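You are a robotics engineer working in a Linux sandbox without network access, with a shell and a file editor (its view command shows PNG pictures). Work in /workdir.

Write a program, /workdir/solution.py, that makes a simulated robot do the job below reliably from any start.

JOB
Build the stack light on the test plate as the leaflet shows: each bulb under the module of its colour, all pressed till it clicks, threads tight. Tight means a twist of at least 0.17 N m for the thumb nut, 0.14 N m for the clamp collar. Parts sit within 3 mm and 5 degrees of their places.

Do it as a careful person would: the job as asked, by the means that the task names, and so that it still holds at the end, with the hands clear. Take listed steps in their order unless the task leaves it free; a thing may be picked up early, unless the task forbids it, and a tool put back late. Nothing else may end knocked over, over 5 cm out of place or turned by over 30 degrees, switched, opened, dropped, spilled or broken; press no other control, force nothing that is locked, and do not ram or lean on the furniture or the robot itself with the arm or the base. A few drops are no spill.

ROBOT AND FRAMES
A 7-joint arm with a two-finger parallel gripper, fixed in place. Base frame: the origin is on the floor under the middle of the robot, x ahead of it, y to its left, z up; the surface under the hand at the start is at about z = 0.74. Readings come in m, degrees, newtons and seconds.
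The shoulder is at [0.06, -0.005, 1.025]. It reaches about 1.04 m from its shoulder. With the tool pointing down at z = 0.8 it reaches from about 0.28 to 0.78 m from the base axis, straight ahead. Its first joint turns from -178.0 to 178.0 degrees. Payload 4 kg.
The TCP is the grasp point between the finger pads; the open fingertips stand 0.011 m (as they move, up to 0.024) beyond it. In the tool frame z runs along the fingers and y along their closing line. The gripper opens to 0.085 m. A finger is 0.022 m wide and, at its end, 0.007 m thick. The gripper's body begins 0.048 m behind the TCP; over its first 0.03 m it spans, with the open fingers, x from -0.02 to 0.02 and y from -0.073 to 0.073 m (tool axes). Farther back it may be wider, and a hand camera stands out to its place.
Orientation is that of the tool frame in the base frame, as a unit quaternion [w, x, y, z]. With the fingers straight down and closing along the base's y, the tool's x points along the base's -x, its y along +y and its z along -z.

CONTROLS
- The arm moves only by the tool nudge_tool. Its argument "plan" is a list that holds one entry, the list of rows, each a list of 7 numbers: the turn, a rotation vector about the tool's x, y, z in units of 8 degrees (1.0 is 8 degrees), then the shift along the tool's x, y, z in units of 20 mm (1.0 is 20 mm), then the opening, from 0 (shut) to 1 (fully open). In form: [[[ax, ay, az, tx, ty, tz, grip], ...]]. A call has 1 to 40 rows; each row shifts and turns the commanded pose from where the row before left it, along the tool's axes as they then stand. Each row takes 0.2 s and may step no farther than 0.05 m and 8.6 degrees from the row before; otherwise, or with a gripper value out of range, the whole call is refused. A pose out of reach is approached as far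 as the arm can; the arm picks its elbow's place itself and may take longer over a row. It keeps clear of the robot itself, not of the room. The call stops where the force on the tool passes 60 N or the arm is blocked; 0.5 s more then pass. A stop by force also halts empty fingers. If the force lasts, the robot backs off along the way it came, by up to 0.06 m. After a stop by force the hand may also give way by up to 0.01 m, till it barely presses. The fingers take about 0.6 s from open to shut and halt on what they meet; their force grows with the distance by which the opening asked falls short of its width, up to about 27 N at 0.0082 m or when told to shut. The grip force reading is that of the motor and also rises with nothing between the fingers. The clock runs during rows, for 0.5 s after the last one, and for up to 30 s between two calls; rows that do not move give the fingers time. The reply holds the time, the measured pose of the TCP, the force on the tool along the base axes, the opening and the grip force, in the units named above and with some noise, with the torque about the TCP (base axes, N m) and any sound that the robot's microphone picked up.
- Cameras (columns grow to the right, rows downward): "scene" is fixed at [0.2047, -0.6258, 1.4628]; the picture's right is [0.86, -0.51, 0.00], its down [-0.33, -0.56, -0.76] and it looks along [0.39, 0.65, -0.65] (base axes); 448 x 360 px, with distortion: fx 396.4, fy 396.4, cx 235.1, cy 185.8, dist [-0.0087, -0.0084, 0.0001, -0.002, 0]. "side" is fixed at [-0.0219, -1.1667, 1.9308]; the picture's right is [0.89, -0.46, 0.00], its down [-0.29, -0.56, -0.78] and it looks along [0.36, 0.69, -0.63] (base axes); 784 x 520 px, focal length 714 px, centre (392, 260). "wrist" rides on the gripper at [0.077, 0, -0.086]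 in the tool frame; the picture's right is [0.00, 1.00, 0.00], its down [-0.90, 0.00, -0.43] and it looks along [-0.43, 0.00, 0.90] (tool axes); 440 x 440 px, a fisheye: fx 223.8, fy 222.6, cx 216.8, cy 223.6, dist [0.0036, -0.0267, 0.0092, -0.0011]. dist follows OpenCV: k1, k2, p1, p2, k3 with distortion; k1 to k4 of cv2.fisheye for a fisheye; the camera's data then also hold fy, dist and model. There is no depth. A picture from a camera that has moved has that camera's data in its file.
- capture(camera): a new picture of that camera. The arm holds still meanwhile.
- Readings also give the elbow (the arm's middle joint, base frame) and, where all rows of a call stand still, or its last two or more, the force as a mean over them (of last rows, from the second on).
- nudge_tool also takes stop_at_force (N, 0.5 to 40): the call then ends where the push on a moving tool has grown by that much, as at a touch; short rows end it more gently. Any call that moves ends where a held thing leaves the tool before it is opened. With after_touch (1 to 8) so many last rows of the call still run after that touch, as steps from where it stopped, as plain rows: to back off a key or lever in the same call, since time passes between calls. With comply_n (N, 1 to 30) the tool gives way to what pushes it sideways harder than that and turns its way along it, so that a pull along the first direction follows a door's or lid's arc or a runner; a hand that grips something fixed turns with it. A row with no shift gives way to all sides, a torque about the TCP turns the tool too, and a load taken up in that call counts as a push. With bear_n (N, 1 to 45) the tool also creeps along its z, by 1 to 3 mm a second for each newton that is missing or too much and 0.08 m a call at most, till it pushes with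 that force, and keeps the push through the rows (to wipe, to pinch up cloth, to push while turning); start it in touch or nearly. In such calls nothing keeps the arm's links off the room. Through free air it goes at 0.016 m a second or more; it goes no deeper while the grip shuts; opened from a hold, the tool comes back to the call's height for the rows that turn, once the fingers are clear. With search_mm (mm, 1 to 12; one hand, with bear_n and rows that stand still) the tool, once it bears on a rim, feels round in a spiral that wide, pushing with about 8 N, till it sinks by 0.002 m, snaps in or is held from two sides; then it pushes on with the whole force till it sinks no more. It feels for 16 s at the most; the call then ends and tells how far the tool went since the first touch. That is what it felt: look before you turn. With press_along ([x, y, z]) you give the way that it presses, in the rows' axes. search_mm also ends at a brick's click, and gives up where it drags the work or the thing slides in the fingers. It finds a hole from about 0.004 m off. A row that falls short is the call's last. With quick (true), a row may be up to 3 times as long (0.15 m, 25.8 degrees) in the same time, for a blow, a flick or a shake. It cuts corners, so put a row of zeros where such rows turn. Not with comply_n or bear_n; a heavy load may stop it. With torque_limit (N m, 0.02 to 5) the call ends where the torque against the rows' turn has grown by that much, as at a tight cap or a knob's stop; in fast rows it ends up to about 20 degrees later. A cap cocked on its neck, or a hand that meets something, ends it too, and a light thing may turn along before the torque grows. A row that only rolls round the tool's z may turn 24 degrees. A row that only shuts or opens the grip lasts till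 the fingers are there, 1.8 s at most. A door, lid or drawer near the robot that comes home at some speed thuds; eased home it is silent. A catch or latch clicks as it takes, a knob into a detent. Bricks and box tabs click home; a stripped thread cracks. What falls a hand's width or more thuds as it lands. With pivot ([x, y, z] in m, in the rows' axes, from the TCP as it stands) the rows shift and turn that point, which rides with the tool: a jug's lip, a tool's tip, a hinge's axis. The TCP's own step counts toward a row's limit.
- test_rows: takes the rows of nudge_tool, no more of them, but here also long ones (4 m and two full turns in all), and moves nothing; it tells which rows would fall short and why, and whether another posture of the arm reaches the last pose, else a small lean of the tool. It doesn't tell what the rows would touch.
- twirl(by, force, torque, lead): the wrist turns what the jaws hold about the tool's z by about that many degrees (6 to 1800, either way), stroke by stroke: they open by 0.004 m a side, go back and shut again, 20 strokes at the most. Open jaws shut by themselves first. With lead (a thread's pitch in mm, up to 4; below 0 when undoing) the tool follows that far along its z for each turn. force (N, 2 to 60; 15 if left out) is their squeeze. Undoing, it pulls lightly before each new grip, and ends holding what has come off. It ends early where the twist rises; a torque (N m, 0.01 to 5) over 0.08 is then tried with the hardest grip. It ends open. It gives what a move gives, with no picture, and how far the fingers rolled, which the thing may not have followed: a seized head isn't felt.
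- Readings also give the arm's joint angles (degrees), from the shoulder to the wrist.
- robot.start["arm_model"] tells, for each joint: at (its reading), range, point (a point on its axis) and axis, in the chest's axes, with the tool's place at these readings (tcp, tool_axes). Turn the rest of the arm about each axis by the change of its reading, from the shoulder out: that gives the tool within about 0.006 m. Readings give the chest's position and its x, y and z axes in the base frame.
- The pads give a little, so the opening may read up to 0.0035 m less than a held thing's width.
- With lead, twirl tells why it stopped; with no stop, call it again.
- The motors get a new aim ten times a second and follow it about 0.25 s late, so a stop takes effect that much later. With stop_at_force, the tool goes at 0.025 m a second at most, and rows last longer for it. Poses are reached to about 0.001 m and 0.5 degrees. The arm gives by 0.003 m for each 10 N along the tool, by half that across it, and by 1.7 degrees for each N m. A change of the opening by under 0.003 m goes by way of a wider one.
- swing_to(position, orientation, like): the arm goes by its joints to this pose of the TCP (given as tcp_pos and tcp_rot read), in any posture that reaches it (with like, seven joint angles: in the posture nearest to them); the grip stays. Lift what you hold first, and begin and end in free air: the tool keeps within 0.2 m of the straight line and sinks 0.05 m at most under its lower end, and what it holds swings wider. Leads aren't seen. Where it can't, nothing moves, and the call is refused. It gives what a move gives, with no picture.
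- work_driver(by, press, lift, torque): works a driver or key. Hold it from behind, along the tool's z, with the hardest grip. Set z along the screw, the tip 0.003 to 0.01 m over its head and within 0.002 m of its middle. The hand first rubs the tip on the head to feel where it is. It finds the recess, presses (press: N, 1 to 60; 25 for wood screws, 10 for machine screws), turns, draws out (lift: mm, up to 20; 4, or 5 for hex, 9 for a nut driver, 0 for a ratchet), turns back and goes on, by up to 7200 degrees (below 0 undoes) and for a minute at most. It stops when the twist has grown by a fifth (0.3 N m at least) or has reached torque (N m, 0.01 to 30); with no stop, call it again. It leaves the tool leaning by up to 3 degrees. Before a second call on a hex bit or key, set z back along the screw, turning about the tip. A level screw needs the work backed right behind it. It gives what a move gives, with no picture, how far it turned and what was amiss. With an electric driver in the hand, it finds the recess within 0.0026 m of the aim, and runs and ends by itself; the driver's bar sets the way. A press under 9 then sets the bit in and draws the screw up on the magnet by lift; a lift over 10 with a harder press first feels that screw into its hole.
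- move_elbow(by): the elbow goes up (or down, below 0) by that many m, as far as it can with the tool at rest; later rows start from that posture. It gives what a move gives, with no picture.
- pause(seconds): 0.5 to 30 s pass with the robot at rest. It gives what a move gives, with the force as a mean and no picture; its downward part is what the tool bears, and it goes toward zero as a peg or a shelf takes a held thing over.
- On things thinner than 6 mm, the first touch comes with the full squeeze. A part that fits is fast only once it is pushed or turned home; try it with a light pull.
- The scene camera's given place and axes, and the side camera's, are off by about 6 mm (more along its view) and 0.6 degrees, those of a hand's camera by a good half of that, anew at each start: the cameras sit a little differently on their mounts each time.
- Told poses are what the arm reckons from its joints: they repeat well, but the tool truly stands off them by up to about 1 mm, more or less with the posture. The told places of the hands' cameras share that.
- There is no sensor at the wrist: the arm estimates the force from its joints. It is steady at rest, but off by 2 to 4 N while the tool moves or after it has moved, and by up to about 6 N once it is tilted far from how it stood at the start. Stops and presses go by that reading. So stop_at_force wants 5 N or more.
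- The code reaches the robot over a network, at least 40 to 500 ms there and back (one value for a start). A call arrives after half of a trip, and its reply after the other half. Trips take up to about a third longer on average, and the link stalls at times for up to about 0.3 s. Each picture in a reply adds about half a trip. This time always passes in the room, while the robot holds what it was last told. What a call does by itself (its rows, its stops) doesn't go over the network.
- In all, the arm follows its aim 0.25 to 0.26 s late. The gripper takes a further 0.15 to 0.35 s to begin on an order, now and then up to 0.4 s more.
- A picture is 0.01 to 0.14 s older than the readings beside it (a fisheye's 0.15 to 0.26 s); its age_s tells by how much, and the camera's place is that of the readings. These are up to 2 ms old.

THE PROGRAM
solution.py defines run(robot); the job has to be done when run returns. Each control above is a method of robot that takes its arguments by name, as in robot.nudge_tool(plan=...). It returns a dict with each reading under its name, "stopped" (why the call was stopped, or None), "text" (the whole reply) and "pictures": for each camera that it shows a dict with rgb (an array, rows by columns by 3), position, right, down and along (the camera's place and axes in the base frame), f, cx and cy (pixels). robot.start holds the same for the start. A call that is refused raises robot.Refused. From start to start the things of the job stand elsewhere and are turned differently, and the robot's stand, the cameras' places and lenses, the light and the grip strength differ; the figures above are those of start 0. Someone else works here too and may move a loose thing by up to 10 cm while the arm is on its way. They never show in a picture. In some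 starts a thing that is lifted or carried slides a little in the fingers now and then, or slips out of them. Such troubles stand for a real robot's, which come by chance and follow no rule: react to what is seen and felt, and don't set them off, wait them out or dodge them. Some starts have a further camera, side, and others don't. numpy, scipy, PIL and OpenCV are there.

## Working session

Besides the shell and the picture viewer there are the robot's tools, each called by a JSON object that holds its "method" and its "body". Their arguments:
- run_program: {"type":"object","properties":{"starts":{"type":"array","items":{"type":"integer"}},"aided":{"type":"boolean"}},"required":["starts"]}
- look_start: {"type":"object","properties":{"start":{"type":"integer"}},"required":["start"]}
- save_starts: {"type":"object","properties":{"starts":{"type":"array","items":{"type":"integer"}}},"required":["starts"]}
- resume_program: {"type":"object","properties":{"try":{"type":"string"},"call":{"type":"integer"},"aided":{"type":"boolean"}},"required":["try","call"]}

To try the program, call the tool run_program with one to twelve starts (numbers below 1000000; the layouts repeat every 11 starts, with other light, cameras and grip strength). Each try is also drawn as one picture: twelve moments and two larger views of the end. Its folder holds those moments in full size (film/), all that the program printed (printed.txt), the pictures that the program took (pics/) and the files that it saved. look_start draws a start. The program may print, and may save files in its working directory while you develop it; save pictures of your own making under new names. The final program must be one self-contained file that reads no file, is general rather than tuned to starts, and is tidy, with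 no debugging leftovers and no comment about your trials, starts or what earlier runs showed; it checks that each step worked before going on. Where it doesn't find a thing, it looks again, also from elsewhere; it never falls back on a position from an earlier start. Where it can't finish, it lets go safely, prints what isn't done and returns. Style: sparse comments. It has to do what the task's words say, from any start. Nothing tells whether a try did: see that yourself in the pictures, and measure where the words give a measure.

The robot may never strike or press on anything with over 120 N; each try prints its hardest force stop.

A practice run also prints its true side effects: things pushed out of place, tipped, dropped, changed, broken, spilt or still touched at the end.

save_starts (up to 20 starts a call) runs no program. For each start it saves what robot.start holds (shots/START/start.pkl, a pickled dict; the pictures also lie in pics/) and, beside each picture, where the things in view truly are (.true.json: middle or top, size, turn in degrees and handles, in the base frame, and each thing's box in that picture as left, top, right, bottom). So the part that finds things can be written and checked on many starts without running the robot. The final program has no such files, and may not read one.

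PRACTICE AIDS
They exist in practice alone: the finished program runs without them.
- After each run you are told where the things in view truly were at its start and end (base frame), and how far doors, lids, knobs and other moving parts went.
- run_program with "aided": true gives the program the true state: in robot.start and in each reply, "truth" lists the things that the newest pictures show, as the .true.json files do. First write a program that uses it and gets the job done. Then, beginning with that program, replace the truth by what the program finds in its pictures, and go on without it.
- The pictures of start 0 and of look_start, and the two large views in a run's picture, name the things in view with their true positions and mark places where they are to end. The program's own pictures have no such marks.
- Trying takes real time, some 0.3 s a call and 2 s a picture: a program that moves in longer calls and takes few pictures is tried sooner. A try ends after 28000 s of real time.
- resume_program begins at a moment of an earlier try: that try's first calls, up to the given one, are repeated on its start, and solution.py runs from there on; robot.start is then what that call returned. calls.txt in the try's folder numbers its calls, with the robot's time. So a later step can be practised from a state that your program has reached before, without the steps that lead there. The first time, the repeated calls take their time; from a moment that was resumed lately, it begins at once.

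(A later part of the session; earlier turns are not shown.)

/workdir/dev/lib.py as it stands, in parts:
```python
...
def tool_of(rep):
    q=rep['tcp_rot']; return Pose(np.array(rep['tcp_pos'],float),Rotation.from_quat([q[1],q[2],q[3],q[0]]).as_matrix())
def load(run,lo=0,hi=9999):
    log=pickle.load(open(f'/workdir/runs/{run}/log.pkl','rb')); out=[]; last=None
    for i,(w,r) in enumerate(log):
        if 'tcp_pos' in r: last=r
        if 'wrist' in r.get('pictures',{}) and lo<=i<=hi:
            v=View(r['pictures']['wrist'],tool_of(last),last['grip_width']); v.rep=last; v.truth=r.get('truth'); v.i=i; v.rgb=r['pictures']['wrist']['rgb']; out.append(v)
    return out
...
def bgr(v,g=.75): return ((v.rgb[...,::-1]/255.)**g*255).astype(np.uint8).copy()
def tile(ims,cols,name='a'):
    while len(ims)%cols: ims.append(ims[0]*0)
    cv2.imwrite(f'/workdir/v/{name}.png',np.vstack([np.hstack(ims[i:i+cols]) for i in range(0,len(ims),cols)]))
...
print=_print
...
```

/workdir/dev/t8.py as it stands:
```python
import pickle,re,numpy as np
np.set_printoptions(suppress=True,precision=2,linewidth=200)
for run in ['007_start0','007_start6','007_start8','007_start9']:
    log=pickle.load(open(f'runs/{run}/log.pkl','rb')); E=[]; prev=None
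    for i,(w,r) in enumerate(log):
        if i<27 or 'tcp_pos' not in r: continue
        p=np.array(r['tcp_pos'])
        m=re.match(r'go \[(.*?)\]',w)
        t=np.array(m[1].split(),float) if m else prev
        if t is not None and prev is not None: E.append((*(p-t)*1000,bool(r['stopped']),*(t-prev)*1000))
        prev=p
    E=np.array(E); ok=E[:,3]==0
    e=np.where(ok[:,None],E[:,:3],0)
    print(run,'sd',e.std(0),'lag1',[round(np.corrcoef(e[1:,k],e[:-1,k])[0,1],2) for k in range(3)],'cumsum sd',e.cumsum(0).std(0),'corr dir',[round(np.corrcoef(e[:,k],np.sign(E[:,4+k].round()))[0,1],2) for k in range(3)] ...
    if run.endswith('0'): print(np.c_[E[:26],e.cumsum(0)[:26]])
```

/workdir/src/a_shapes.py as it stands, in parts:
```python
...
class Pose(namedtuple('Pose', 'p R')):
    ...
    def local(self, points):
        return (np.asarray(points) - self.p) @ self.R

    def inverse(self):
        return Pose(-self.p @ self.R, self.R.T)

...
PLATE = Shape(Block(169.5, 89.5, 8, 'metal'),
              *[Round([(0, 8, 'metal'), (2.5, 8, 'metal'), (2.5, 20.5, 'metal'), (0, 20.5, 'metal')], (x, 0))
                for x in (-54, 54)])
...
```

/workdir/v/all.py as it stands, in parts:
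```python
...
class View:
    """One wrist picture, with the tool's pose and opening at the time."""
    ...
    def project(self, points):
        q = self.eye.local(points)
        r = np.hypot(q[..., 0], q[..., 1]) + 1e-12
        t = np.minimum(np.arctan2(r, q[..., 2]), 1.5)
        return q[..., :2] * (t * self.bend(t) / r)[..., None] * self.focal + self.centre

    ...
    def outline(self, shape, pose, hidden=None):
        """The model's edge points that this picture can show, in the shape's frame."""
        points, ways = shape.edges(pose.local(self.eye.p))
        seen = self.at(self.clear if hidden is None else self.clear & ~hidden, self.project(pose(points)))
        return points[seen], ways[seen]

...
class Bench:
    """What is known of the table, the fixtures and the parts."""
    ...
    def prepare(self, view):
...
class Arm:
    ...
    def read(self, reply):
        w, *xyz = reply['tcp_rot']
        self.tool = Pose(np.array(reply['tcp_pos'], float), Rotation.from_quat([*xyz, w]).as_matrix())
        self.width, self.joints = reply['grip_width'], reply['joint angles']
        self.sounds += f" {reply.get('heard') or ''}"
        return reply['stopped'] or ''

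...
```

```bash
cd /workdir && cut -c1-200 runs/008_start4/dbg.txt | tail -n +17; echo; cut -c1-200 runs/008_start0/dbg.txt | tail -n +17 | head -70
```

```text
[28 48s 91r] survey 16 mount [-3.4  0.2 -7.3 -4.3  7.3  4. ] plate [0.5589 0.0195 0.74  ] 89.84 0.274
[28 48s 91r] ===== foot
[28 48s 91r] grip foot True 0 0
[31 76s 105r]   sight foot [-0.4  0.3  0. ] 0.66 1.0
[33 79s 108r]   sight foot [ 0.5 -0.6  0. ] 0.63 0.9768629992524015
[35 80s 113r]   hold [-0.5  0.3 15.6] 0.72 0.0269
[39 86s 124r]   in hand [-0.04 -0.07  0.  ] 0.63 0.0269
[39 86s 124r]   host [-0.3  -1.25  0.  ] 0.54
[42 90s 132r]   aim [-0.19 -0.74 14.5 ]
[43 93s 136r]   gap 0.2 [0.41 0.06 0.2 ] 
[46 96s 142r]   seen gap -2.36 0.67
[46 96s 142r] ===== nut
[46 96s 142r] grip nut True 0 0
[48 98s 146r]   sight nut [-0.1 -0.2  0. ] 0.74 0.9969770217134484
[50 101s 152r]   sight nut [-0.5 -0.1  0. ] 0.75 0.9596404200086955
[52 103s 157r]   hold [-0.2  0.4 18.5] 0.81 0.0234
[56 107s 170r]   in hand [ 0.1  -0.29 -0.  ] 0.77 0.0234
[56 107s 170r]   host [-0.01  1.58  0.  ] 0.87
[59 112s 178r]   aim [0.28 0.97 3.5 ]
[60 114s 181r]   gap -0.9 [-0.52 -0.73 -0.9 ] 
[61 176s 263r]   twirl  15.6 0.0353 
[63 179s 268r]   seen gap -2.6 0.83
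[65 242s 323r]   twirl  16.1 0.0357 
[67 246s 328r]   seen gap -5.54 0.43
[69 278s 363r]   twirl the twist at the wrist rose to the torque asked for 14.1 0.0364 
[71 281s 366r]   seen gap -6.04 0.36
[72 282s 368r] ===== nut
[72 282s 368r] grip nut True 0 0
[74 285s 371r]   sight nut [-0.5 -0.8  0. ] 0.73 0.9818508354691813
[76 288s 375r]   sight nut [-0.2  0.3  0. ] 0.91 0.9432424709715641
[78 290s 377r]   hold [-0.3  0.4 19.4] 0.93 0.0234
[81 294s 384r]   in hand [ 0.06  0.18 -0.  ] 0.74 0.0234
[81 294s 384r]   host [0.24 0.06 0.  ] 0.59
[84 299s 389r]   aim [-0.18 -0.02  3.  ]
[85 300s 390r]   gap 0.4 [ 0.42 -1.12  0.4 ] 
[86 362s 449r]   twirl  16.0 0.0353 
[88 365s 453r]   seen gap -3.0 0.56
[90 430s 511r]   twirl  14.4 0.0367 
[92 433s 515r]   seen gap -5.07 0.53
[94 466s 547r]   twirl the twist at the wrist rose to the torque asked for 13.6 0.0364 
[96 468s 551r]   seen gap -5.82 0.44
[97 470s 552r] ===== pole
[97 470s 552r] grip pole True 0 0
[99 473s 555r]   sight pole [-1. -0.  0.] 0.7 0.9729541007849952
[101 476s 558r]   sight pole [ 0.3 -0.   0. ] 0.63 0.8305440933515672
[103 477s 560r]   hold [-0.1  0.5 35.1] 0.58 0.0175
[106 482s 564r]   in hand [ 1.    0.03 -0.  ] 0.64 0.0175
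[106 482s 564r]   host [0.79 0.88 0.  ] 0.63
[109 486s 567r]   aim [ 0.25  0.35 27.4 ]
[110 489s 569r]   gap 2.2 [ 0.45 -1.05  2.2 ] snap
[113 492s 574r]   in hand [-0.01 -0.04 -0.  ] 0.64 0.0175
[113 492s 574r]   host [ 0.18 -0.29  0.  ] 0.55
[116 496s 578r]   aim [ 0.26 -0.91 27.1 ]
[117 499s 582r]   gap 2.2 [ 0.16 -0.51  2.2 ] snap
[120 502s 587r]   in hand [ 0.05 -0.01  0.  ] 0.59 0.0175
[120 502s 587r]   host [0.16 0.07 0.  ] 0.54
[123 506s 591r]   aim [-0.15  0.43 27.3 ]
[124 509s 594r]   gap 3.3 [ 0.15 -0.47  3.3 ] 
[126 512s 597r]   searched 1.9 [ 0.15 -0.77  1.9 ] snap
[129 515s 600r]   seen gap -0.27 0.46
[129 515s 600r] ===== collar
[129 515s 600r] grip collar True 0 0
[131 518s 603r]   sight collar [-0.  -0.2  0. ] 0.77 0.9581352175199294
[133 521s 606r]   sight collar [-0.2 -0.4  0. ] 0.72 0.9407182596501861
[135 523s 608r]   hold [-0.5  0.4 18.4] 0.78 0.0374
[138 527s 616r]   in hand [ 0.1  -0.02 -0.  ] 0.81 0.0374
[138 527s 616r]   host [-1.87  0.09  0.  ] 0.42
[142 534s 622r]   aim [ 0.32 -0.49 30.8 ]
[143 537s 625r]   gap 0.2 [ 0.62 -0.59  0.2 ] 
[144 602s 689r]   twirl  31.8 0.0563 
[146 605s 692r]   seen gap -6.34 0.34
[148 624s 707r]   twirl the twist at the wrist rose to the torque asked for 27.9 0.057 
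[150 626s 709r]   seen gap -6.9 0.34
[151 627s 710r] ===== housing
[151 627s 710r] grip housing True 0 28
[154 634s 714r]   sight housing [-0.8 -0.5  0. ] 0.64 0.9113329226016217
[156 636s 716r]   sight housing [0.1 0.2 0. ] 0.69 0.8914499893279973
[158 639s 718r]   hold [-3.6  0.1 20.9] 0.61 0.0493
[161 644s 725r]   in hand [0.08 0.1  0.04] 0.57 0.0493
[161 644s 725r]   host [-2.  0.  0.] 0.0
[164 649s 729r]   aim [-0.04 -0.02 15.3 ]
[165 651s 731r]   gap 0.3 [ 1.26 -0.82  0.3 ] snap
[168 654s 734r]   seen gap -10.51 0.31
[168 654s 734r] ===== blue bulb
[168 654s 734r] grip blue bulb True 0 0
[172 660s 738r]   sight blue bulb [-0.4  0.4  0. ] 0.66 0.8608742494691208
[174 663s 740r]   sight blue bulb [-0.2 -0.2  0. ] 0.66 0.8135114407448627
[176 665s 742r]   hold [-0.5 -0.1 21.6] 0.45 0.0147
[179 670s 748r]   in hand [-0.12  0.52  0.  ] 0.67 0.0147
[179 670s 748r]   host [ 1.8  -0.38  0.  ] 0.66
[182 674s 751r]   aim [ 0.45  0.38 11.2 ]
[183 676s 754r]   gap 0.1 [-0.45 -0.22  0.1 ] snap
[186 679s 757r]   seen gap -9.0 0.0
[186 679s 757r] PRINT the blue bulb is not on its seat; trying again
[231 735s 810r] blue bulb [0.8608 0.0264 0.7474] [ 0.8 -0.6  0. ] 84 0.83 0.06
[231 735s 810r] blue bulb [0.8554 0.0225 0.7474] [ 0.5 -0.9  0. ] 84 0.8 0.09
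[231 735s 810r] blue bulb [0.8253 0.0263 0.7474] [ 0.1 -1.   0. ] 82 0.72 0.3
[231 735s 811r] blue bulb [0.8901 0.0557 0.7474] [ 0.9 -0.5  0. ] 81 0.62 0.18
[231 735s 811r] blue bulb [0.8855 0.0556 0.7474] [ 0.8 -0.6  0. ] 80 0.71 0.16
[246 752s 828r] PRINT stopped: the blue bulb was not found
[249 755s 831r] PRINT not done: the blue bulb is not fitted; the blue module is not fitted; the green bulb is not fitted; the green module is not fitted; the amber bulb is not fitted; the amber module

[28 52s 85r] nut [ 0.4072 -0.2623  0.74  ] [0. 0. 1.] 278 0.82 0.5
[28 52s 94r] survey 16 mount [-0.7 -0.3  3.4  4.   1.  -3.2] plate [0.5579 0.0714 0.74  ] 89.9 0.246
[28 52s 94r] ===== foot
[28 52s 94r] grip foot True 0 0
[30 78s 108r]   sight foot [ 0.1 -0.7  0. ] 0.49 0.9779444484944162
[32 82s 112r]   sight foot [-0.   0.1  0. ] 0.49 0.9320644497040642
[34 84s 118r]   hold [ 0.2  0.7 16.5] 0.47 0.0266
[37 90s 131r]   in hand [-0.05  0.07  0.  ] 0.49 0.0266
[37 90s 131r]   host [-0.23 -1.03  0.  ] 0.77
[40 96s 139r]   aim [-0.21 -0.57 15.31]
[41 98s 143r]   gap 0.2 [ 0.09 -0.07  0.21] 
[44 101s 149r]   seen gap -1.54 0.21
[44 101s 149r] ===== nut
[44 101s 149r] grip nut True 0 0
[46 105s 155r]   sight nut [-0.1 -0.3  0. ] 0.61 0.9965716264626916
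[48 108s 162r]   sight nut [-0.1 -0.4  0. ] 0.71 0.9624194168044015
[50 110s 166r]   hold [-0.5  0.6 20. ] 0.71 0.0237
[53 114s 177r]   in hand [ 0.12 -0.13  0.  ] 0.65 0.0237
[53 114s 177r]   host [ 0.36 -0.73  0.  ] 0.46
[56 120s 185r]   aim [-0.31  0.54  3.81]
[57 122s 188r]   gap 0.5 [-0.51  0.24  0.51] 
[58 183s 267r]   twirl  17.9 0.0355 
[60 187s 272r]   seen gap -0.22 0.23
[62 251s 328r]   twirl  15.8 0.0355 
[64 254s 333r]   seen gap -3.1 0.24
[66 319s 402r]   twirl  15.8 0.0355 
[68 322s 407r]   seen gap -5.47 0.26
[70 336s 421r]   twirl the twist at the wrist rose to the torque asked for 13.6 0.0363 
[72 338s 424r]   seen gap -5.36 0.27
[73 340s 426r] ===== nut
[73 340s 426r] grip nut True 0 0
[75 343s 430r]   sight nut [-0.5 -0.9  0. ] 0.69 0.9960221385481225
[77 346s 433r]   sight nut [-0.8 -0.2  0. ] 0.76 0.9910621254784575
[80 350s 438r]   hold [-0.   0.6 19. ] 0.85 0.0233
[83 355s 447r]   in hand [0.05 0.03 0.  ] 0.61 0.0233
[83 355s 447r]   host [0.73 2.14 0.  ] 0.33
[86 360s 453r]   aim [-0.48 -0.37  2.91]
[87 362s 454r]   gap 0.5 [-1.08 -1.87  0.51] 
[88 423s 514r]   twirl  17.7 0.0355 
[90 426s 518r]   seen gap -0.77 0.19
[90 426s 518r] PRINT the nut is not on its thread; trying again
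[98 436s 528r] nut [0.731  0.2703 0.7517] [-0.2 -1.   0. ] 83 0.5 0.24
[98 436s 528r] nut [0.6924 0.3599 0.7517] [ 0.1 -1.   0. ] 79 0.54 0.28
[110 454s 548r] nut [0.8634 0.0788 0.74  ] [0. 0. 1.] 98 0.92 0.13
[110 454s 548r] nut [0.8953 0.0725 0.74  ] [0. 0. 1.] 95 0.92 0.25
[110 454s 548r] nut [0.8661 0.0692 0.74  ] [0. 0. 1.] 95 0.92 0.1
[110 454s 548r] nut [0.9314 0.0699 0.74  ] [0. 0. 1.] 92 0.92 0.09
[110 454s 548r] nut [0.8938 0.0381 0.74  ] [0. 0. 1.] 92 0.92 0.13
[110 454s 548r] nut [0.9365 0.0362 0.74  ] [0. 0. 1.] 89 0.92 0.16
[110 454s 548r] nut [0.959  0.0776 0.74  ] [0. 0. 1.] 89 0.92 0.23
[110 454s 548r] nut [0.9305 0.0134 0.74  ] [0. 0. 1.] 88 0.95 0.1
[110 454s 548r] nut [0.9359 0.0115 0.74  ] [0. 0. 1.] 87 0.95 0.1
[110 454s 548r] nut [0.9539 0.037  0.74  ] [0. 0. 1.] 86 0.92 0.12
[110 454s 548r] nut [0.8981 0.0331 0.74  ] [0. 0. 1.] 76 0.9 0.16
[110 454s 549r] nut [0.9341 0.0019 0.7517] [-0.2  1.   0. ] 119 0.94 0.2
[110 454s 549r] nut [0.9442 0.0217 0.7517] [-0.5  0.9  0. ] 118 0.91 0.14
[110 454s 549r] nut [0.9467 0.0333 0.7517] [-1.   0.3  0. ] 116 0.91 0.17
[110 454s 549r] nut [0.9633 0.08   0.7517] [-1.   0.2  0. ] 115 0.91 0.22
[110 454s 549r] nut [0.937  0.0298 0.7517] [-0.4  0.9  0. ] 115 0.91 0.14
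[110 454s 549r] nut [0.8986 0.0382 0.7517] [-0.7  0.8  0. ] 114 0.91 0.16
[110 454s 549r] nut [0.9451 0.0701 0.7517] [-0.7  0.7  0. ] 112 0.91 0.12
[110 454s 549r] nut [0.8997 0.0663 0.7517] [-0.7  0.7  0. ] 111 0.91 0.37
[110 454s 550r] grip cap False 15 8
[112 460s 553r]   sight cap [-0.7 -0.8  0. ] 0.54 0.9878603905741031
[114 464s 556r]   sight cap [-0.3 -0.4  0. ] 0.51 0.9786628092408861
[117 468s 560r]   hold [-1.6  0.7 19.2] 0.66 0.0492
[121 478s 567r]   put down True [ 1.3 -0.   0. ]
[122 479s 568r] grip buzzer False 0 0
[125 483s 571r]   sight buzzer [1.2 0.  0. ] 0.53 0.8714985493273472
[127 486s 575r]   sight buzzer [-1.  -0.4  0. ] 0.5 0.746458735489552
```

```bash
cd /workdir && cat >> dev/lib.py <<'E'
_LOGS={}
def getlog(run):
    if run not in _LOGS: _LOGS[run]=pickle.load(open(f'/workdir/runs/{run}/log.pkl','rb'))
    return _LOGS[run]
def restore(d,b=None):
    b=b or Bench(); P=lambda x: None if x is None else Pose(*x)
    b.plate,b.rack,b.leaflet=P(d['plate']),P(d['rack']),P(d['leaflet']); b.table=(P(d['table'][0]),d['table'][1]); b.tint,b.mount=d['tint'],d['mount']
    for p,(x,s) in zip(b.parts,d['parts']): p.pose,p.state=P(x),s
    return b
def bench_at(run,i):
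    S=pickle.load(open(f'/workdir/runs/{run}/states.pkl','rb')); return restore(S[max([k for k in S if k<=i] or [min(S)])])
def view_at(run,i,b=None):
    log=getlog(run); r=log[i][1]; last=next(x for w,x in log[i::-1] if 'tcp_pos' in x)
    M=View(log[0][1]['pictures']['wrist'],tool_of(log[0][1]),.085); M=M.told.inverse()@M.tool
    v=View(r['pictures']['wrist'],tool_of(last),last['grip_width']); v.tool=v.told@M; v.rgb=r['pictures']['wrist']['rgb']; v.truth=r.get('truth'); v.i=i
    return (b or bench_at(run,i)).prepare(v)
E
cat > dev/u1.py <<'E'
exec(open('dev/lib.py').read())
ims=[]
for run,i in [('008_start0',37),('008_start0',53),('008_start0',83),('008_start1',38),('008_start1',56),('008_start1',82)]:
    b=bench_at(run,0); v=view_at(run,i,b)
    im=cv2.resize(bgr(v,.7),None,fx=2,fy=2,interpolation=cv2.INTER_CUBIC)
    for p in v.project(b.plate(v.outline(PLATE,b.plate)[0])): cv2.circle(im,(int(p[0]*2+1),int(p[1]*2+1)),1,(255,0,255),-1)
    ims.append(im[100:700,110:770])
tile(ims,3)
E
python3 dev/u1.py
```

```text
(no output)
```

View /workdir/v/a.png

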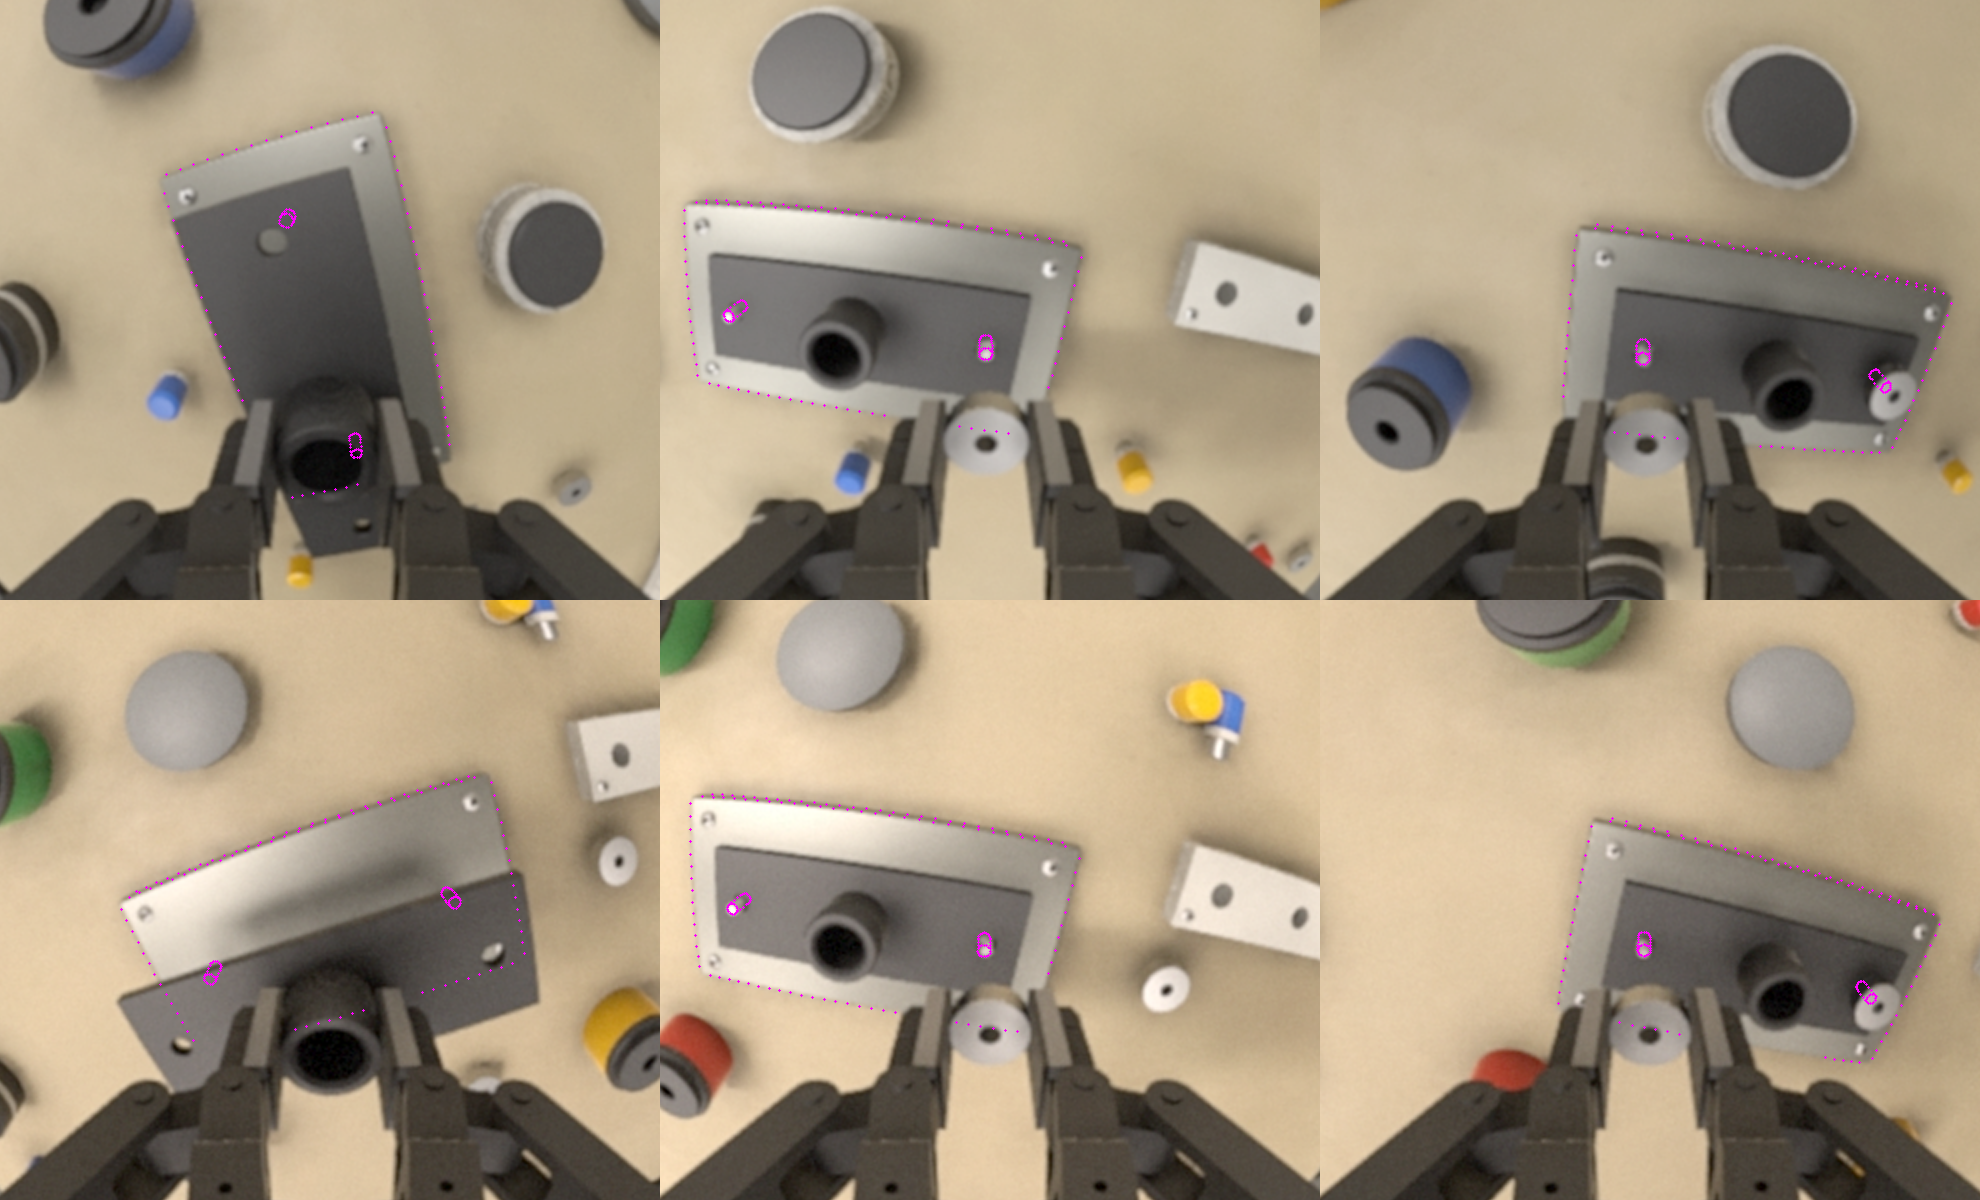

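```bash
cd /workdir && cat > dev/u2.py <<'E'
exec(open('dev/lib.py').read())
run=sys.argv[1]; log=getlog(run)
for i in range(int(sys.argv[2]),int(sys.argv[3])+1):
    w,r=log[i]
    if 'tcp_pos' in r:
        last=r; print(i,w[:75],r['time_s'],r['tcp_pos'],r['force'],r['grip_width'],r.get('heard') or '',r.get('fingers rolled') or '',(r['stopped'] or '')[:90])
    elif r.get('truth'):
        last=next(x for w,x in log[i::-1] if 'tcp_pos' in x); t=tool_of(last)
        o=sorted(r['truth'],key=lambda o:np.linalg.norm(np.array(o['centre'])-t([0,0,.02])))
        o=[x for x in o if len(sys.argv)<5 or sys.argv[4] in x['name']][:1]
        print(i,'   capture',[(x['name'],x['centre'],x['tilt'],(t.local(x['centre'])*1000).round(1).tolist()) for x in o])
E
python3 dev/u2.py 008_start4 98 129 pole; python3 dev/u2.py 008_start1 99 140 | cut -c1-250
```

```text
98 nudge_tool {'plan': 13} 472.8 [0.6, -0.3302, 0.8554] [0.9, -0.1, -0.6] 0.0343   
99    capture [('tower pole', [0.598, -0.33, 0.781], 0, [-1.7, 0.7, 74.4])]
100 nudge_tool {'plan': 12, 'stop_at_force': 6} 475.9 [0.5973, -0.3306, 0.8088] [2.2, 1.0, 0.3] 0.0343   
101    capture [('tower pole', [0.598, -0.33, 0.781], 0, [0.3, -0.9, 27.8])]
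102 nudge_tool {'plan': 2} 477.4 [0.5974, -0.3307, 0.8091] [2.1, 1.0, 0.3] 0.0175   
103    capture [('tower pole', [0.598, -0.33, 0.781], 0, [0.1, -1.0, 28.1])]
104 nudge_tool {'plan': 5} 479.1 [0.5973, -0.3306, 0.8664] [1.4, 0.0, 0.8] 0.0175   
105 nudge_tool {'plan': 11} 481.9 [0.5601, 0.0187, 0.8677] [1.2, 0.6, 0.2] 0.0175   
106    capture [('tower pole', [0.56, 0.02, 0.838], 0, [-0.1, -1.4, 29.7])]
107 nudge_tool {'plan': 6, 'stop_at_force': 6} 483.9 [0.5584, 0.0198, 0.851] [1.7, -0.3, 1.2] 0.0175   
108 nudge_tool {'plan': 3, 'stop_at_force': 6} 485.1 [0.5584, 0.0193, 0.848] [0.5, 0.3, -0.1] 0.0175   
109 nudge_tool {'plan': 3, 'stop_at_force': 6} 486.2 [0.5588, 0.0201, 0.8465] [0.9, 0.2, 1.5] 0.0175   
110 nudge_tool {'plan': 14, 'stop_at_force': 6} 488.9 [0.559, 0.0187, 0.8213] [1.7, -0.1, -1.7] 0.0175 snap  stopped in row 11: the force on the tool changed by as much as was asked; the commanded po
111 nudge_tool {'plan': 7} 490.9 [0.5582, 0.0203, 0.8681] [2.0, 0.8, -0.8] 0.0175 pop  
112 nudge_tool {'plan': 3} 492.1 [0.559, 0.0197, 0.8668] [1.3, 0.3, -0.3] 0.0175   
113    capture [('tower pole', [0.559, 0.02, 0.837], 0, [-0.1, -0.4, 29.8])]
114 nudge_tool {'plan': 6, 'stop_at_force': 6} 494.1 [0.5581, 0.0193, 0.8502] [0.1, 1.0, 0.3] 0.0175   
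115 nudge_tool {'plan': 3, 'stop_at_force': 6} 495.2 [0.5582, 0.0193, 0.8492] [2.2, 0.5, 1.6] 0.0175   
116 nudge_tool {'plan': 3, 'stop_at_force': 6} 496.4 [0.559, 0.0185, 0.8462] [0.9, -0.4, -0.2] 0.0175   
117 nudge_tool {'plan': 14, 'stop_at_force': 6} 499.1 [0.5589, 0.0189, 0.8213] [1.3, -1.1, -2.0] 0.0175 snap  stopped in row 11: the force on the tool changed by as much as was asked; the commanded po
118 nudge_tool {'plan': 7} 501.1 [0.5594, 0.0202, 0.8686] [1.5, 0.5, -0.3] 0.0175 pop  
119 nudge_tool {'plan': 3} 502.3 [0.5586, 0.0189, 0.8665] [1.0, 0.5, 0.0] 0.0175   
120    capture [('tower pole', [0.559, 0.02, 0.836], 0, [0.3, -1.2, 30.5])]
121 nudge_tool {'plan': 6, 'stop_at_force': 6} 504.2 [0.5584, 0.0196, 0.8505] [1.9, 0.0, 0.5] 0.0175   
122 nudge_tool {'plan': 3, 'stop_at_force': 6} 505.4 [0.5589, 0.0198, 0.8485] [0.9, -0.5, -0.8] 0.0175   
123 nudge_tool {'plan': 3, 'stop_at_force': 6} 506.5 [0.5587, 0.0199, 0.8464] [2.9, 0.1, -0.5] 0.0175   
124 nudge_tool {'plan': 14, 'stop_at_force': 6} 509.2 [0.559, 0.019, 0.8224] [0.4, -0.4, 3.2] 0.0175   stopped in row 10: the force on the tool changed by as much as was asked; the commanded po
125 nudge_tool {'plan': 4, 'bear_n': 9, 'search_mm': 3, 'press_along': [-0.0020 510.8 [0.559, 0.0187, 0.821] [0.0, 0.6, 1.6] 0.0175 snap  stopped in row 4: it sank and bears again, or is held from two sides; the commanded pose i
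126 nudge_tool {'plan': 4, 'bear_n': 1, 'press_along': [-0.0020555868270477635, 512.1 [0.559, 0.0187, 0.821] [0.2, 0.8, 1.1] 0.0175   
127 nudge_tool {'plan': 2} 513.3 [0.5591, 0.0186, 0.8212] [1.0, 0.3, 0.2] 0.0304   
128 nudge_tool {'plan': 5} 514.9 [0.5595, 0.0193, 0.8669] [1.5, -0.1, 0.2] 0.0304   
129    capture [('tower pole', [0.559, 0.02, 0.791], 0, [-0.5, -0.8, 75.9])]
99 nudge_tool {'plan': 13} 516.6 [0.5984, -0.23, 0.8566] [0.3, -0.4, 3.9] 0.034   
100    capture [('tower pole', [0.598, -0.23, 0.781], 0, [-0.2, 0.1, 75.6])]
101 nudge_tool {'plan': 12, 'stop_at_force': 6} 520.4 [0.5965, -0.2285, 0.8088] [0.7, -0.3, 3.9] 0.034   
102    capture [('tower pole', [0.598, -0.23, 0.781], 0, [1.9, 0.6, 27.8])]
103 nudge_tool {'plan': 3, 'stop_at_force': 6} 522.3 [0.5977, -0.2305, 0.808] [0.4, 0.5, 3.5] 0.034   
104 nudge_tool {'plan': 2} 523.9 [0.5977, -0.2305, 0.8081] [0.5, 0.2, 3.8] 0.018   
105    capture [('tower pole', [0.598, -0.23, 0.781], 1, [0.0, -0.4, 27.1])]
106 nudge_tool {'plan': 5} 526.3 [0.5975, -0.2301, 0.8661] [0.3, 0.2, 2.6] 0.018   
107 nudge_tool {'plan': 11} 529.3 [0.5582, 0.1194, 0.8656] [-0.5, 0.5, 3.1] 0.018   
108    capture [('tower pole', [0.559, 0.119, 0.839], 1, [0.6, 0.5, 26.6])]
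109 nudge_tool {'plan': 6, 'stop_at_force': 6} 531.9 [0.5586, 0.1198, 0.8494] [0.3, 0.8, 2.7] 0.018   
110 nudge_tool {'plan': 3, 'stop_at_force': 6} 533.3 [0.5573, 0.12, 0.8478] [0.9, 0.4, 3.5] 0.018   
111 nudge_tool {'plan': 3, 'stop_at_force': 6} 534.8 [0.5576, 0.1194, 0.845] [0.5, 1.1, 2.8] 0.018   
112 nudge_tool {'plan': 14, 'stop_at_force': 6} 538.0 [0.558, 0.1197, 0.8181] [0.8, 1.2, 0.7] 0.018 snap  stopped in row 12: the force on the tool changed by as much as was asked; the commanded po
113 nudge_tool {'plan': 2} 539.6 [0.5579, 0.1194, 0.8189] [0.3, 0.1, 3.2] 0.0304   
114 nudge_tool {'plan': 5} 541.4 [0.5574, 0.12, 0.8651] [0.2, 0.8, 3.0] 0.0304   
115    capture [('tower pole', [0.558, 0.12, 0.791], 0, [0.6, 0.4, 74.1])]
116 nudge_tool {'plan': 11} 545.0 [0.5267, -0.2074, 0.8217] [-0.8, 1.1, 3.7] 0.0536   
117    capture [('clamp collar', [0.525, -0.206, 0.747], 0, [-2.3, -0.6, 74.7])]
118 nudge_tool {'plan': 14, 'stop_at_force': 6} 549.1 [0.5256, -0.2061, 0.7671] [-0.2, -0.3, 3.9] 0.0536   
119    capture [('clamp collar', [0.525, -0.206, 0.747], 0, [-0.6, 0.2, 20.1])]
120 nudge_tool {'plan': 3, 'stop_at_force': 6} 551.1 [0.5258, -0.2064, 0.7661] [0.1, -0.2, 3.4] 0.0536   
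121 nudge_tool {'plan': 2} 553.2 [0.5258, -0.2065, 0.7662] [-0.5, 0.0, 2.5] 0.0367   
122    capture [('clamp collar', [0.525, -0.206, 0.748], 0, [-1.0, -0.1, 18.2])]
123 nudge_tool {'plan': 6} 555.7 [0.5255, -0.2066, 0.8283] [-0.7, 1.6, 2.5] 0.0367   
124 nudge_tool {'plan': 11} 558.7 [0.5566, 0.1203, 0.8748] [0.7, 0.9, 3.5] 0.0367   
125    capture [('clamp collar', [0.556, 0.12, 0.856], 0, [-0.7, 0.1, 18.8])]
126 nudge_tool {'plan': 6, 'stop_at_force': 6} 561.4 [0.5584, 0.1204, 0.8595] [0.2, 0.2, 2.9] 0.0367   
127 nudge_tool {'plan': 7, 'stop_at_force': 6} 563.6 [0.5583, 0.1205, 0.8347] [1.8, 0.4, 4.4] 0.0367   
128 nudge_tool {'plan': 3, 'stop_at_force': 6} 565.0 [0.5575, 0.1196, 0.8328] [0.6, 0.6, 4.6] 0.0367   
129 nudge_tool {'plan': 3, 'stop_at_force': 6} 566.4 [0.5576, 0.1212, 0.832] [0.4, -0.1, 3.6] 0.0367   
130 nudge_tool {'plan': 16, 'stop_at_force': 6} 567.9 [0.5582, 0.1207, 0.8294] [0.4, -0.2, 3.7] 0.0367   stopped in row 3: the force on the tool changed by as much as was asked; the commanded pos
131 nudge_tool {'plan': 4, 'bear_n': 9, 'search_mm': 3, 'press_along': [-0.0144 587.1 [0.5581, 0.1197, 0.801] [4.2, 8.3, 11.5] 0.0367   
132 nudge_tool {'plan': 4, 'bear_n': 1, 'press_along': [-0.014485729617701055,  588.7 [0.5577, 0.1192, 0.8019] [6.6, 7.3, 2.5] 0.0367   
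133 twirl {'by': 1800, 'lead': 1.0, 'torque': 0.21} 656.1 [0.5582, 0.1198, 0.7981] [0.0, -1.1, 2.5] 0.0552  930.0 
134 nudge_tool {'plan': 9} 659.1 [0.5585, 0.1197, 0.7984] [0.9, 0.0, 2.6] 0.0473   
135    capture [('clamp collar', [0.558, 0.12, 0.779], 0, [-1.0, 0.3, 19.4])]
136 nudge_tool {'plan': 9, 'stop_at_force': 6} 662.2 [0.5584, 0.1202, 0.7978] [-0.1, 0.5, 3.0] 0.0468   
137 twirl {'by': 1800, 'lead': 1.0, 'torque': 0.21} 680.5 [0.5583, 0.1194, 0.7976] [-0.7, 0.9, 3.3] 0.0548  173.0 the twist at the wrist rose to the torque asked for
138 nudge_tool {'plan': 7} 683.0 [0.5588, 0.1194, 0.7979] [0.6, 0.3, 2.9] 0.0468   
139    capture [('clamp collar', [0.558, 0.12, 0.778], 0, [-0.9, -0.4, 19.9])]
140 nudge_tool {'plan': 4} 685.2 [0.5581, 0.1197, 0.8237] [0.1, 0.6, 2.3] 0.0468   
```

```bash
cd /workdir && python3 dev/t8.py | cut -c1-170; python3 - <<'E'
import pickle,numpy as np
np.set_printoptions(suppress=True,precision=2,linewidth=200)
# successive readings where only the fingers moved
for run in ['008_start0','008_start1','008_start4']:
    log=pickle.load(open(f'/workdir/runs/{run}/log.pkl','rb')); prev=None; D=[]
    for w,r in log:
        if 'tcp_pos' not in r: continue
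        if w=="nudge_tool {'plan': 2}" and prev: D.append((np.array(r['tcp_pos'])-prev['tcp_pos'])*1000)
        prev=r
    print(run,'still calls sd',np.std(D,0),len(D))
E
```

```text
007_start0 sd [0.46 0.55 0.52] lag1 [np.float64(-0.14), np.float64(-0.35), np.float64(-0.24)] cumsum sd [0.97 0.88 0.69] corr dir [np.float64(-0.06), np.float64(0.33), np
[[  -0.1    0.2   -0.2    0.   -62.4  170.4   -0.2   -0.1    0.2   -0.2]
 [  -0.3   -0.3    0.     0.     0.1   -0.2  -54.8   -0.4   -0.1   -0.2]
 [   0.2   -0.2    0.4    0.     0.3    0.3  -40.    -0.2   -0.3    0.2]
 [   0.2    0.1    0.4    0.     0.     0.     0.     0.    -0.2    0.6]
 [   0.     0.1    0.1    0.    -0.4    0.1  114.2    0.    -0.1    0.7]
 [  -0.8   -0.4   -0.5    0.    37.  -155.1   59.9   -0.8   -0.5    0.2]
 [   0.6    0.9   -0.2    0.   -36.2  155.4  -59.5   -0.2    0.4    0. ]
 [   0.3   -0.8   -0.6    0.    -0.6   -0.9 -102.8    0.1   -0.4   -0.6]
 [   0.4   -0.4    3.8    1.    -0.3    0.8  -14.4    0.1   -0.4   -0.6]
 [  -0.9    0.4    0.     0.     0.     0.     0.    -0.8   -0.    -0.6]
 [   0.3   -0.1    0.1    0.     0.     0.    94.2   -0.5   -0.1   -0.5]
 [  -0.7   -0.6   -0.1    0.    77.2 -504.9   -0.1   -1.2   -0.7   -0.6]
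 [   1.    -0.1   -0.3    0.     0.7    0.6  -19.4   -0.2   -0.8   -0.9]
 [   0.2    0.     0.3    0.    -1.     0.1  -41.7    0.    -0.8   -0.6]
 [   0.     0.     0.2    0.     0.     0.     0.     0.    -0.8   -0.4]
 [   0.     0.3   -0.1    0.    -0.2    0.    81.     0.    -0.5   -0.5]
 [   1.2    0.7    0.9    0.   -40.   349.7   60.1    1.2    0.2    0.4]
 [  -0.9   -0.9   -0.8    0.    38.8 -350.7  -60.9    0.3   -0.7   -0.4]
 [  -0.1    0.8    0.3    0.     0.9    0.9  -68.7    0.2    0.1   -0.1]
 [   0.4    0.8    3.5    1.     0.1   -0.8  -15.3    0.2    0.1   -0.1]
 [   0.    -0.1    0.     0.     0.     0.     0.     0.2    0.    -0.1]
 [  -0.7   -0.5   -0.2    0.     0.     0.    61.    -0.5   -0.5   -0.3]
 [  -0.5   -1.6    0.4    0.   -90.7  216.8    0.2   -1.    -2.1    0.1]
 [   0.1    0.5   -0.3    0.     0.5    1.6  -63.8   -0.9   -1.6   -0.2]
 [   0.7    0.2    0.1    0.    -0.1   -0.5  -26.7   -0.2   -1.4   -0.1]
 [  -0.1   -0.2    0.2    0.     0.     0.     0.    -0.3   -1.6    0.1]]
007_start6 sd [0.44 0.49 0.49] lag1 [np.float64(-0.28), np.float64(-0.28), np.float64(-0.33)] cumsum sd [1.56 1.45 0.56] corr dir [np.float64(0.31), np.float64(0.39), np.
007_start8 sd [0.43 0.52 0.67] lag1 [np.float64(-0.24), np.float64(-0.4), np.float64(-0.11)] cumsum sd [1.28 0.83 1.32] corr dir [np.float64(0.04), np.float64(0.45), np.f
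007_start9 sd [0.6  0.51 0.72] lag1 [np.float64(-0.27), np.float64(-0.38), np.float64(-0.24)] cumsum sd [2.04 0.59 1.06] corr dir [np.float64(0.33), np.float64(0.28), np.
008_start0 still calls sd [0.3  0.16 0.22] 105
008_start1 still calls sd [0.13 0.23 0.24] 18
008_start4 still calls sd [0.43 0.39 0.24] 12
```

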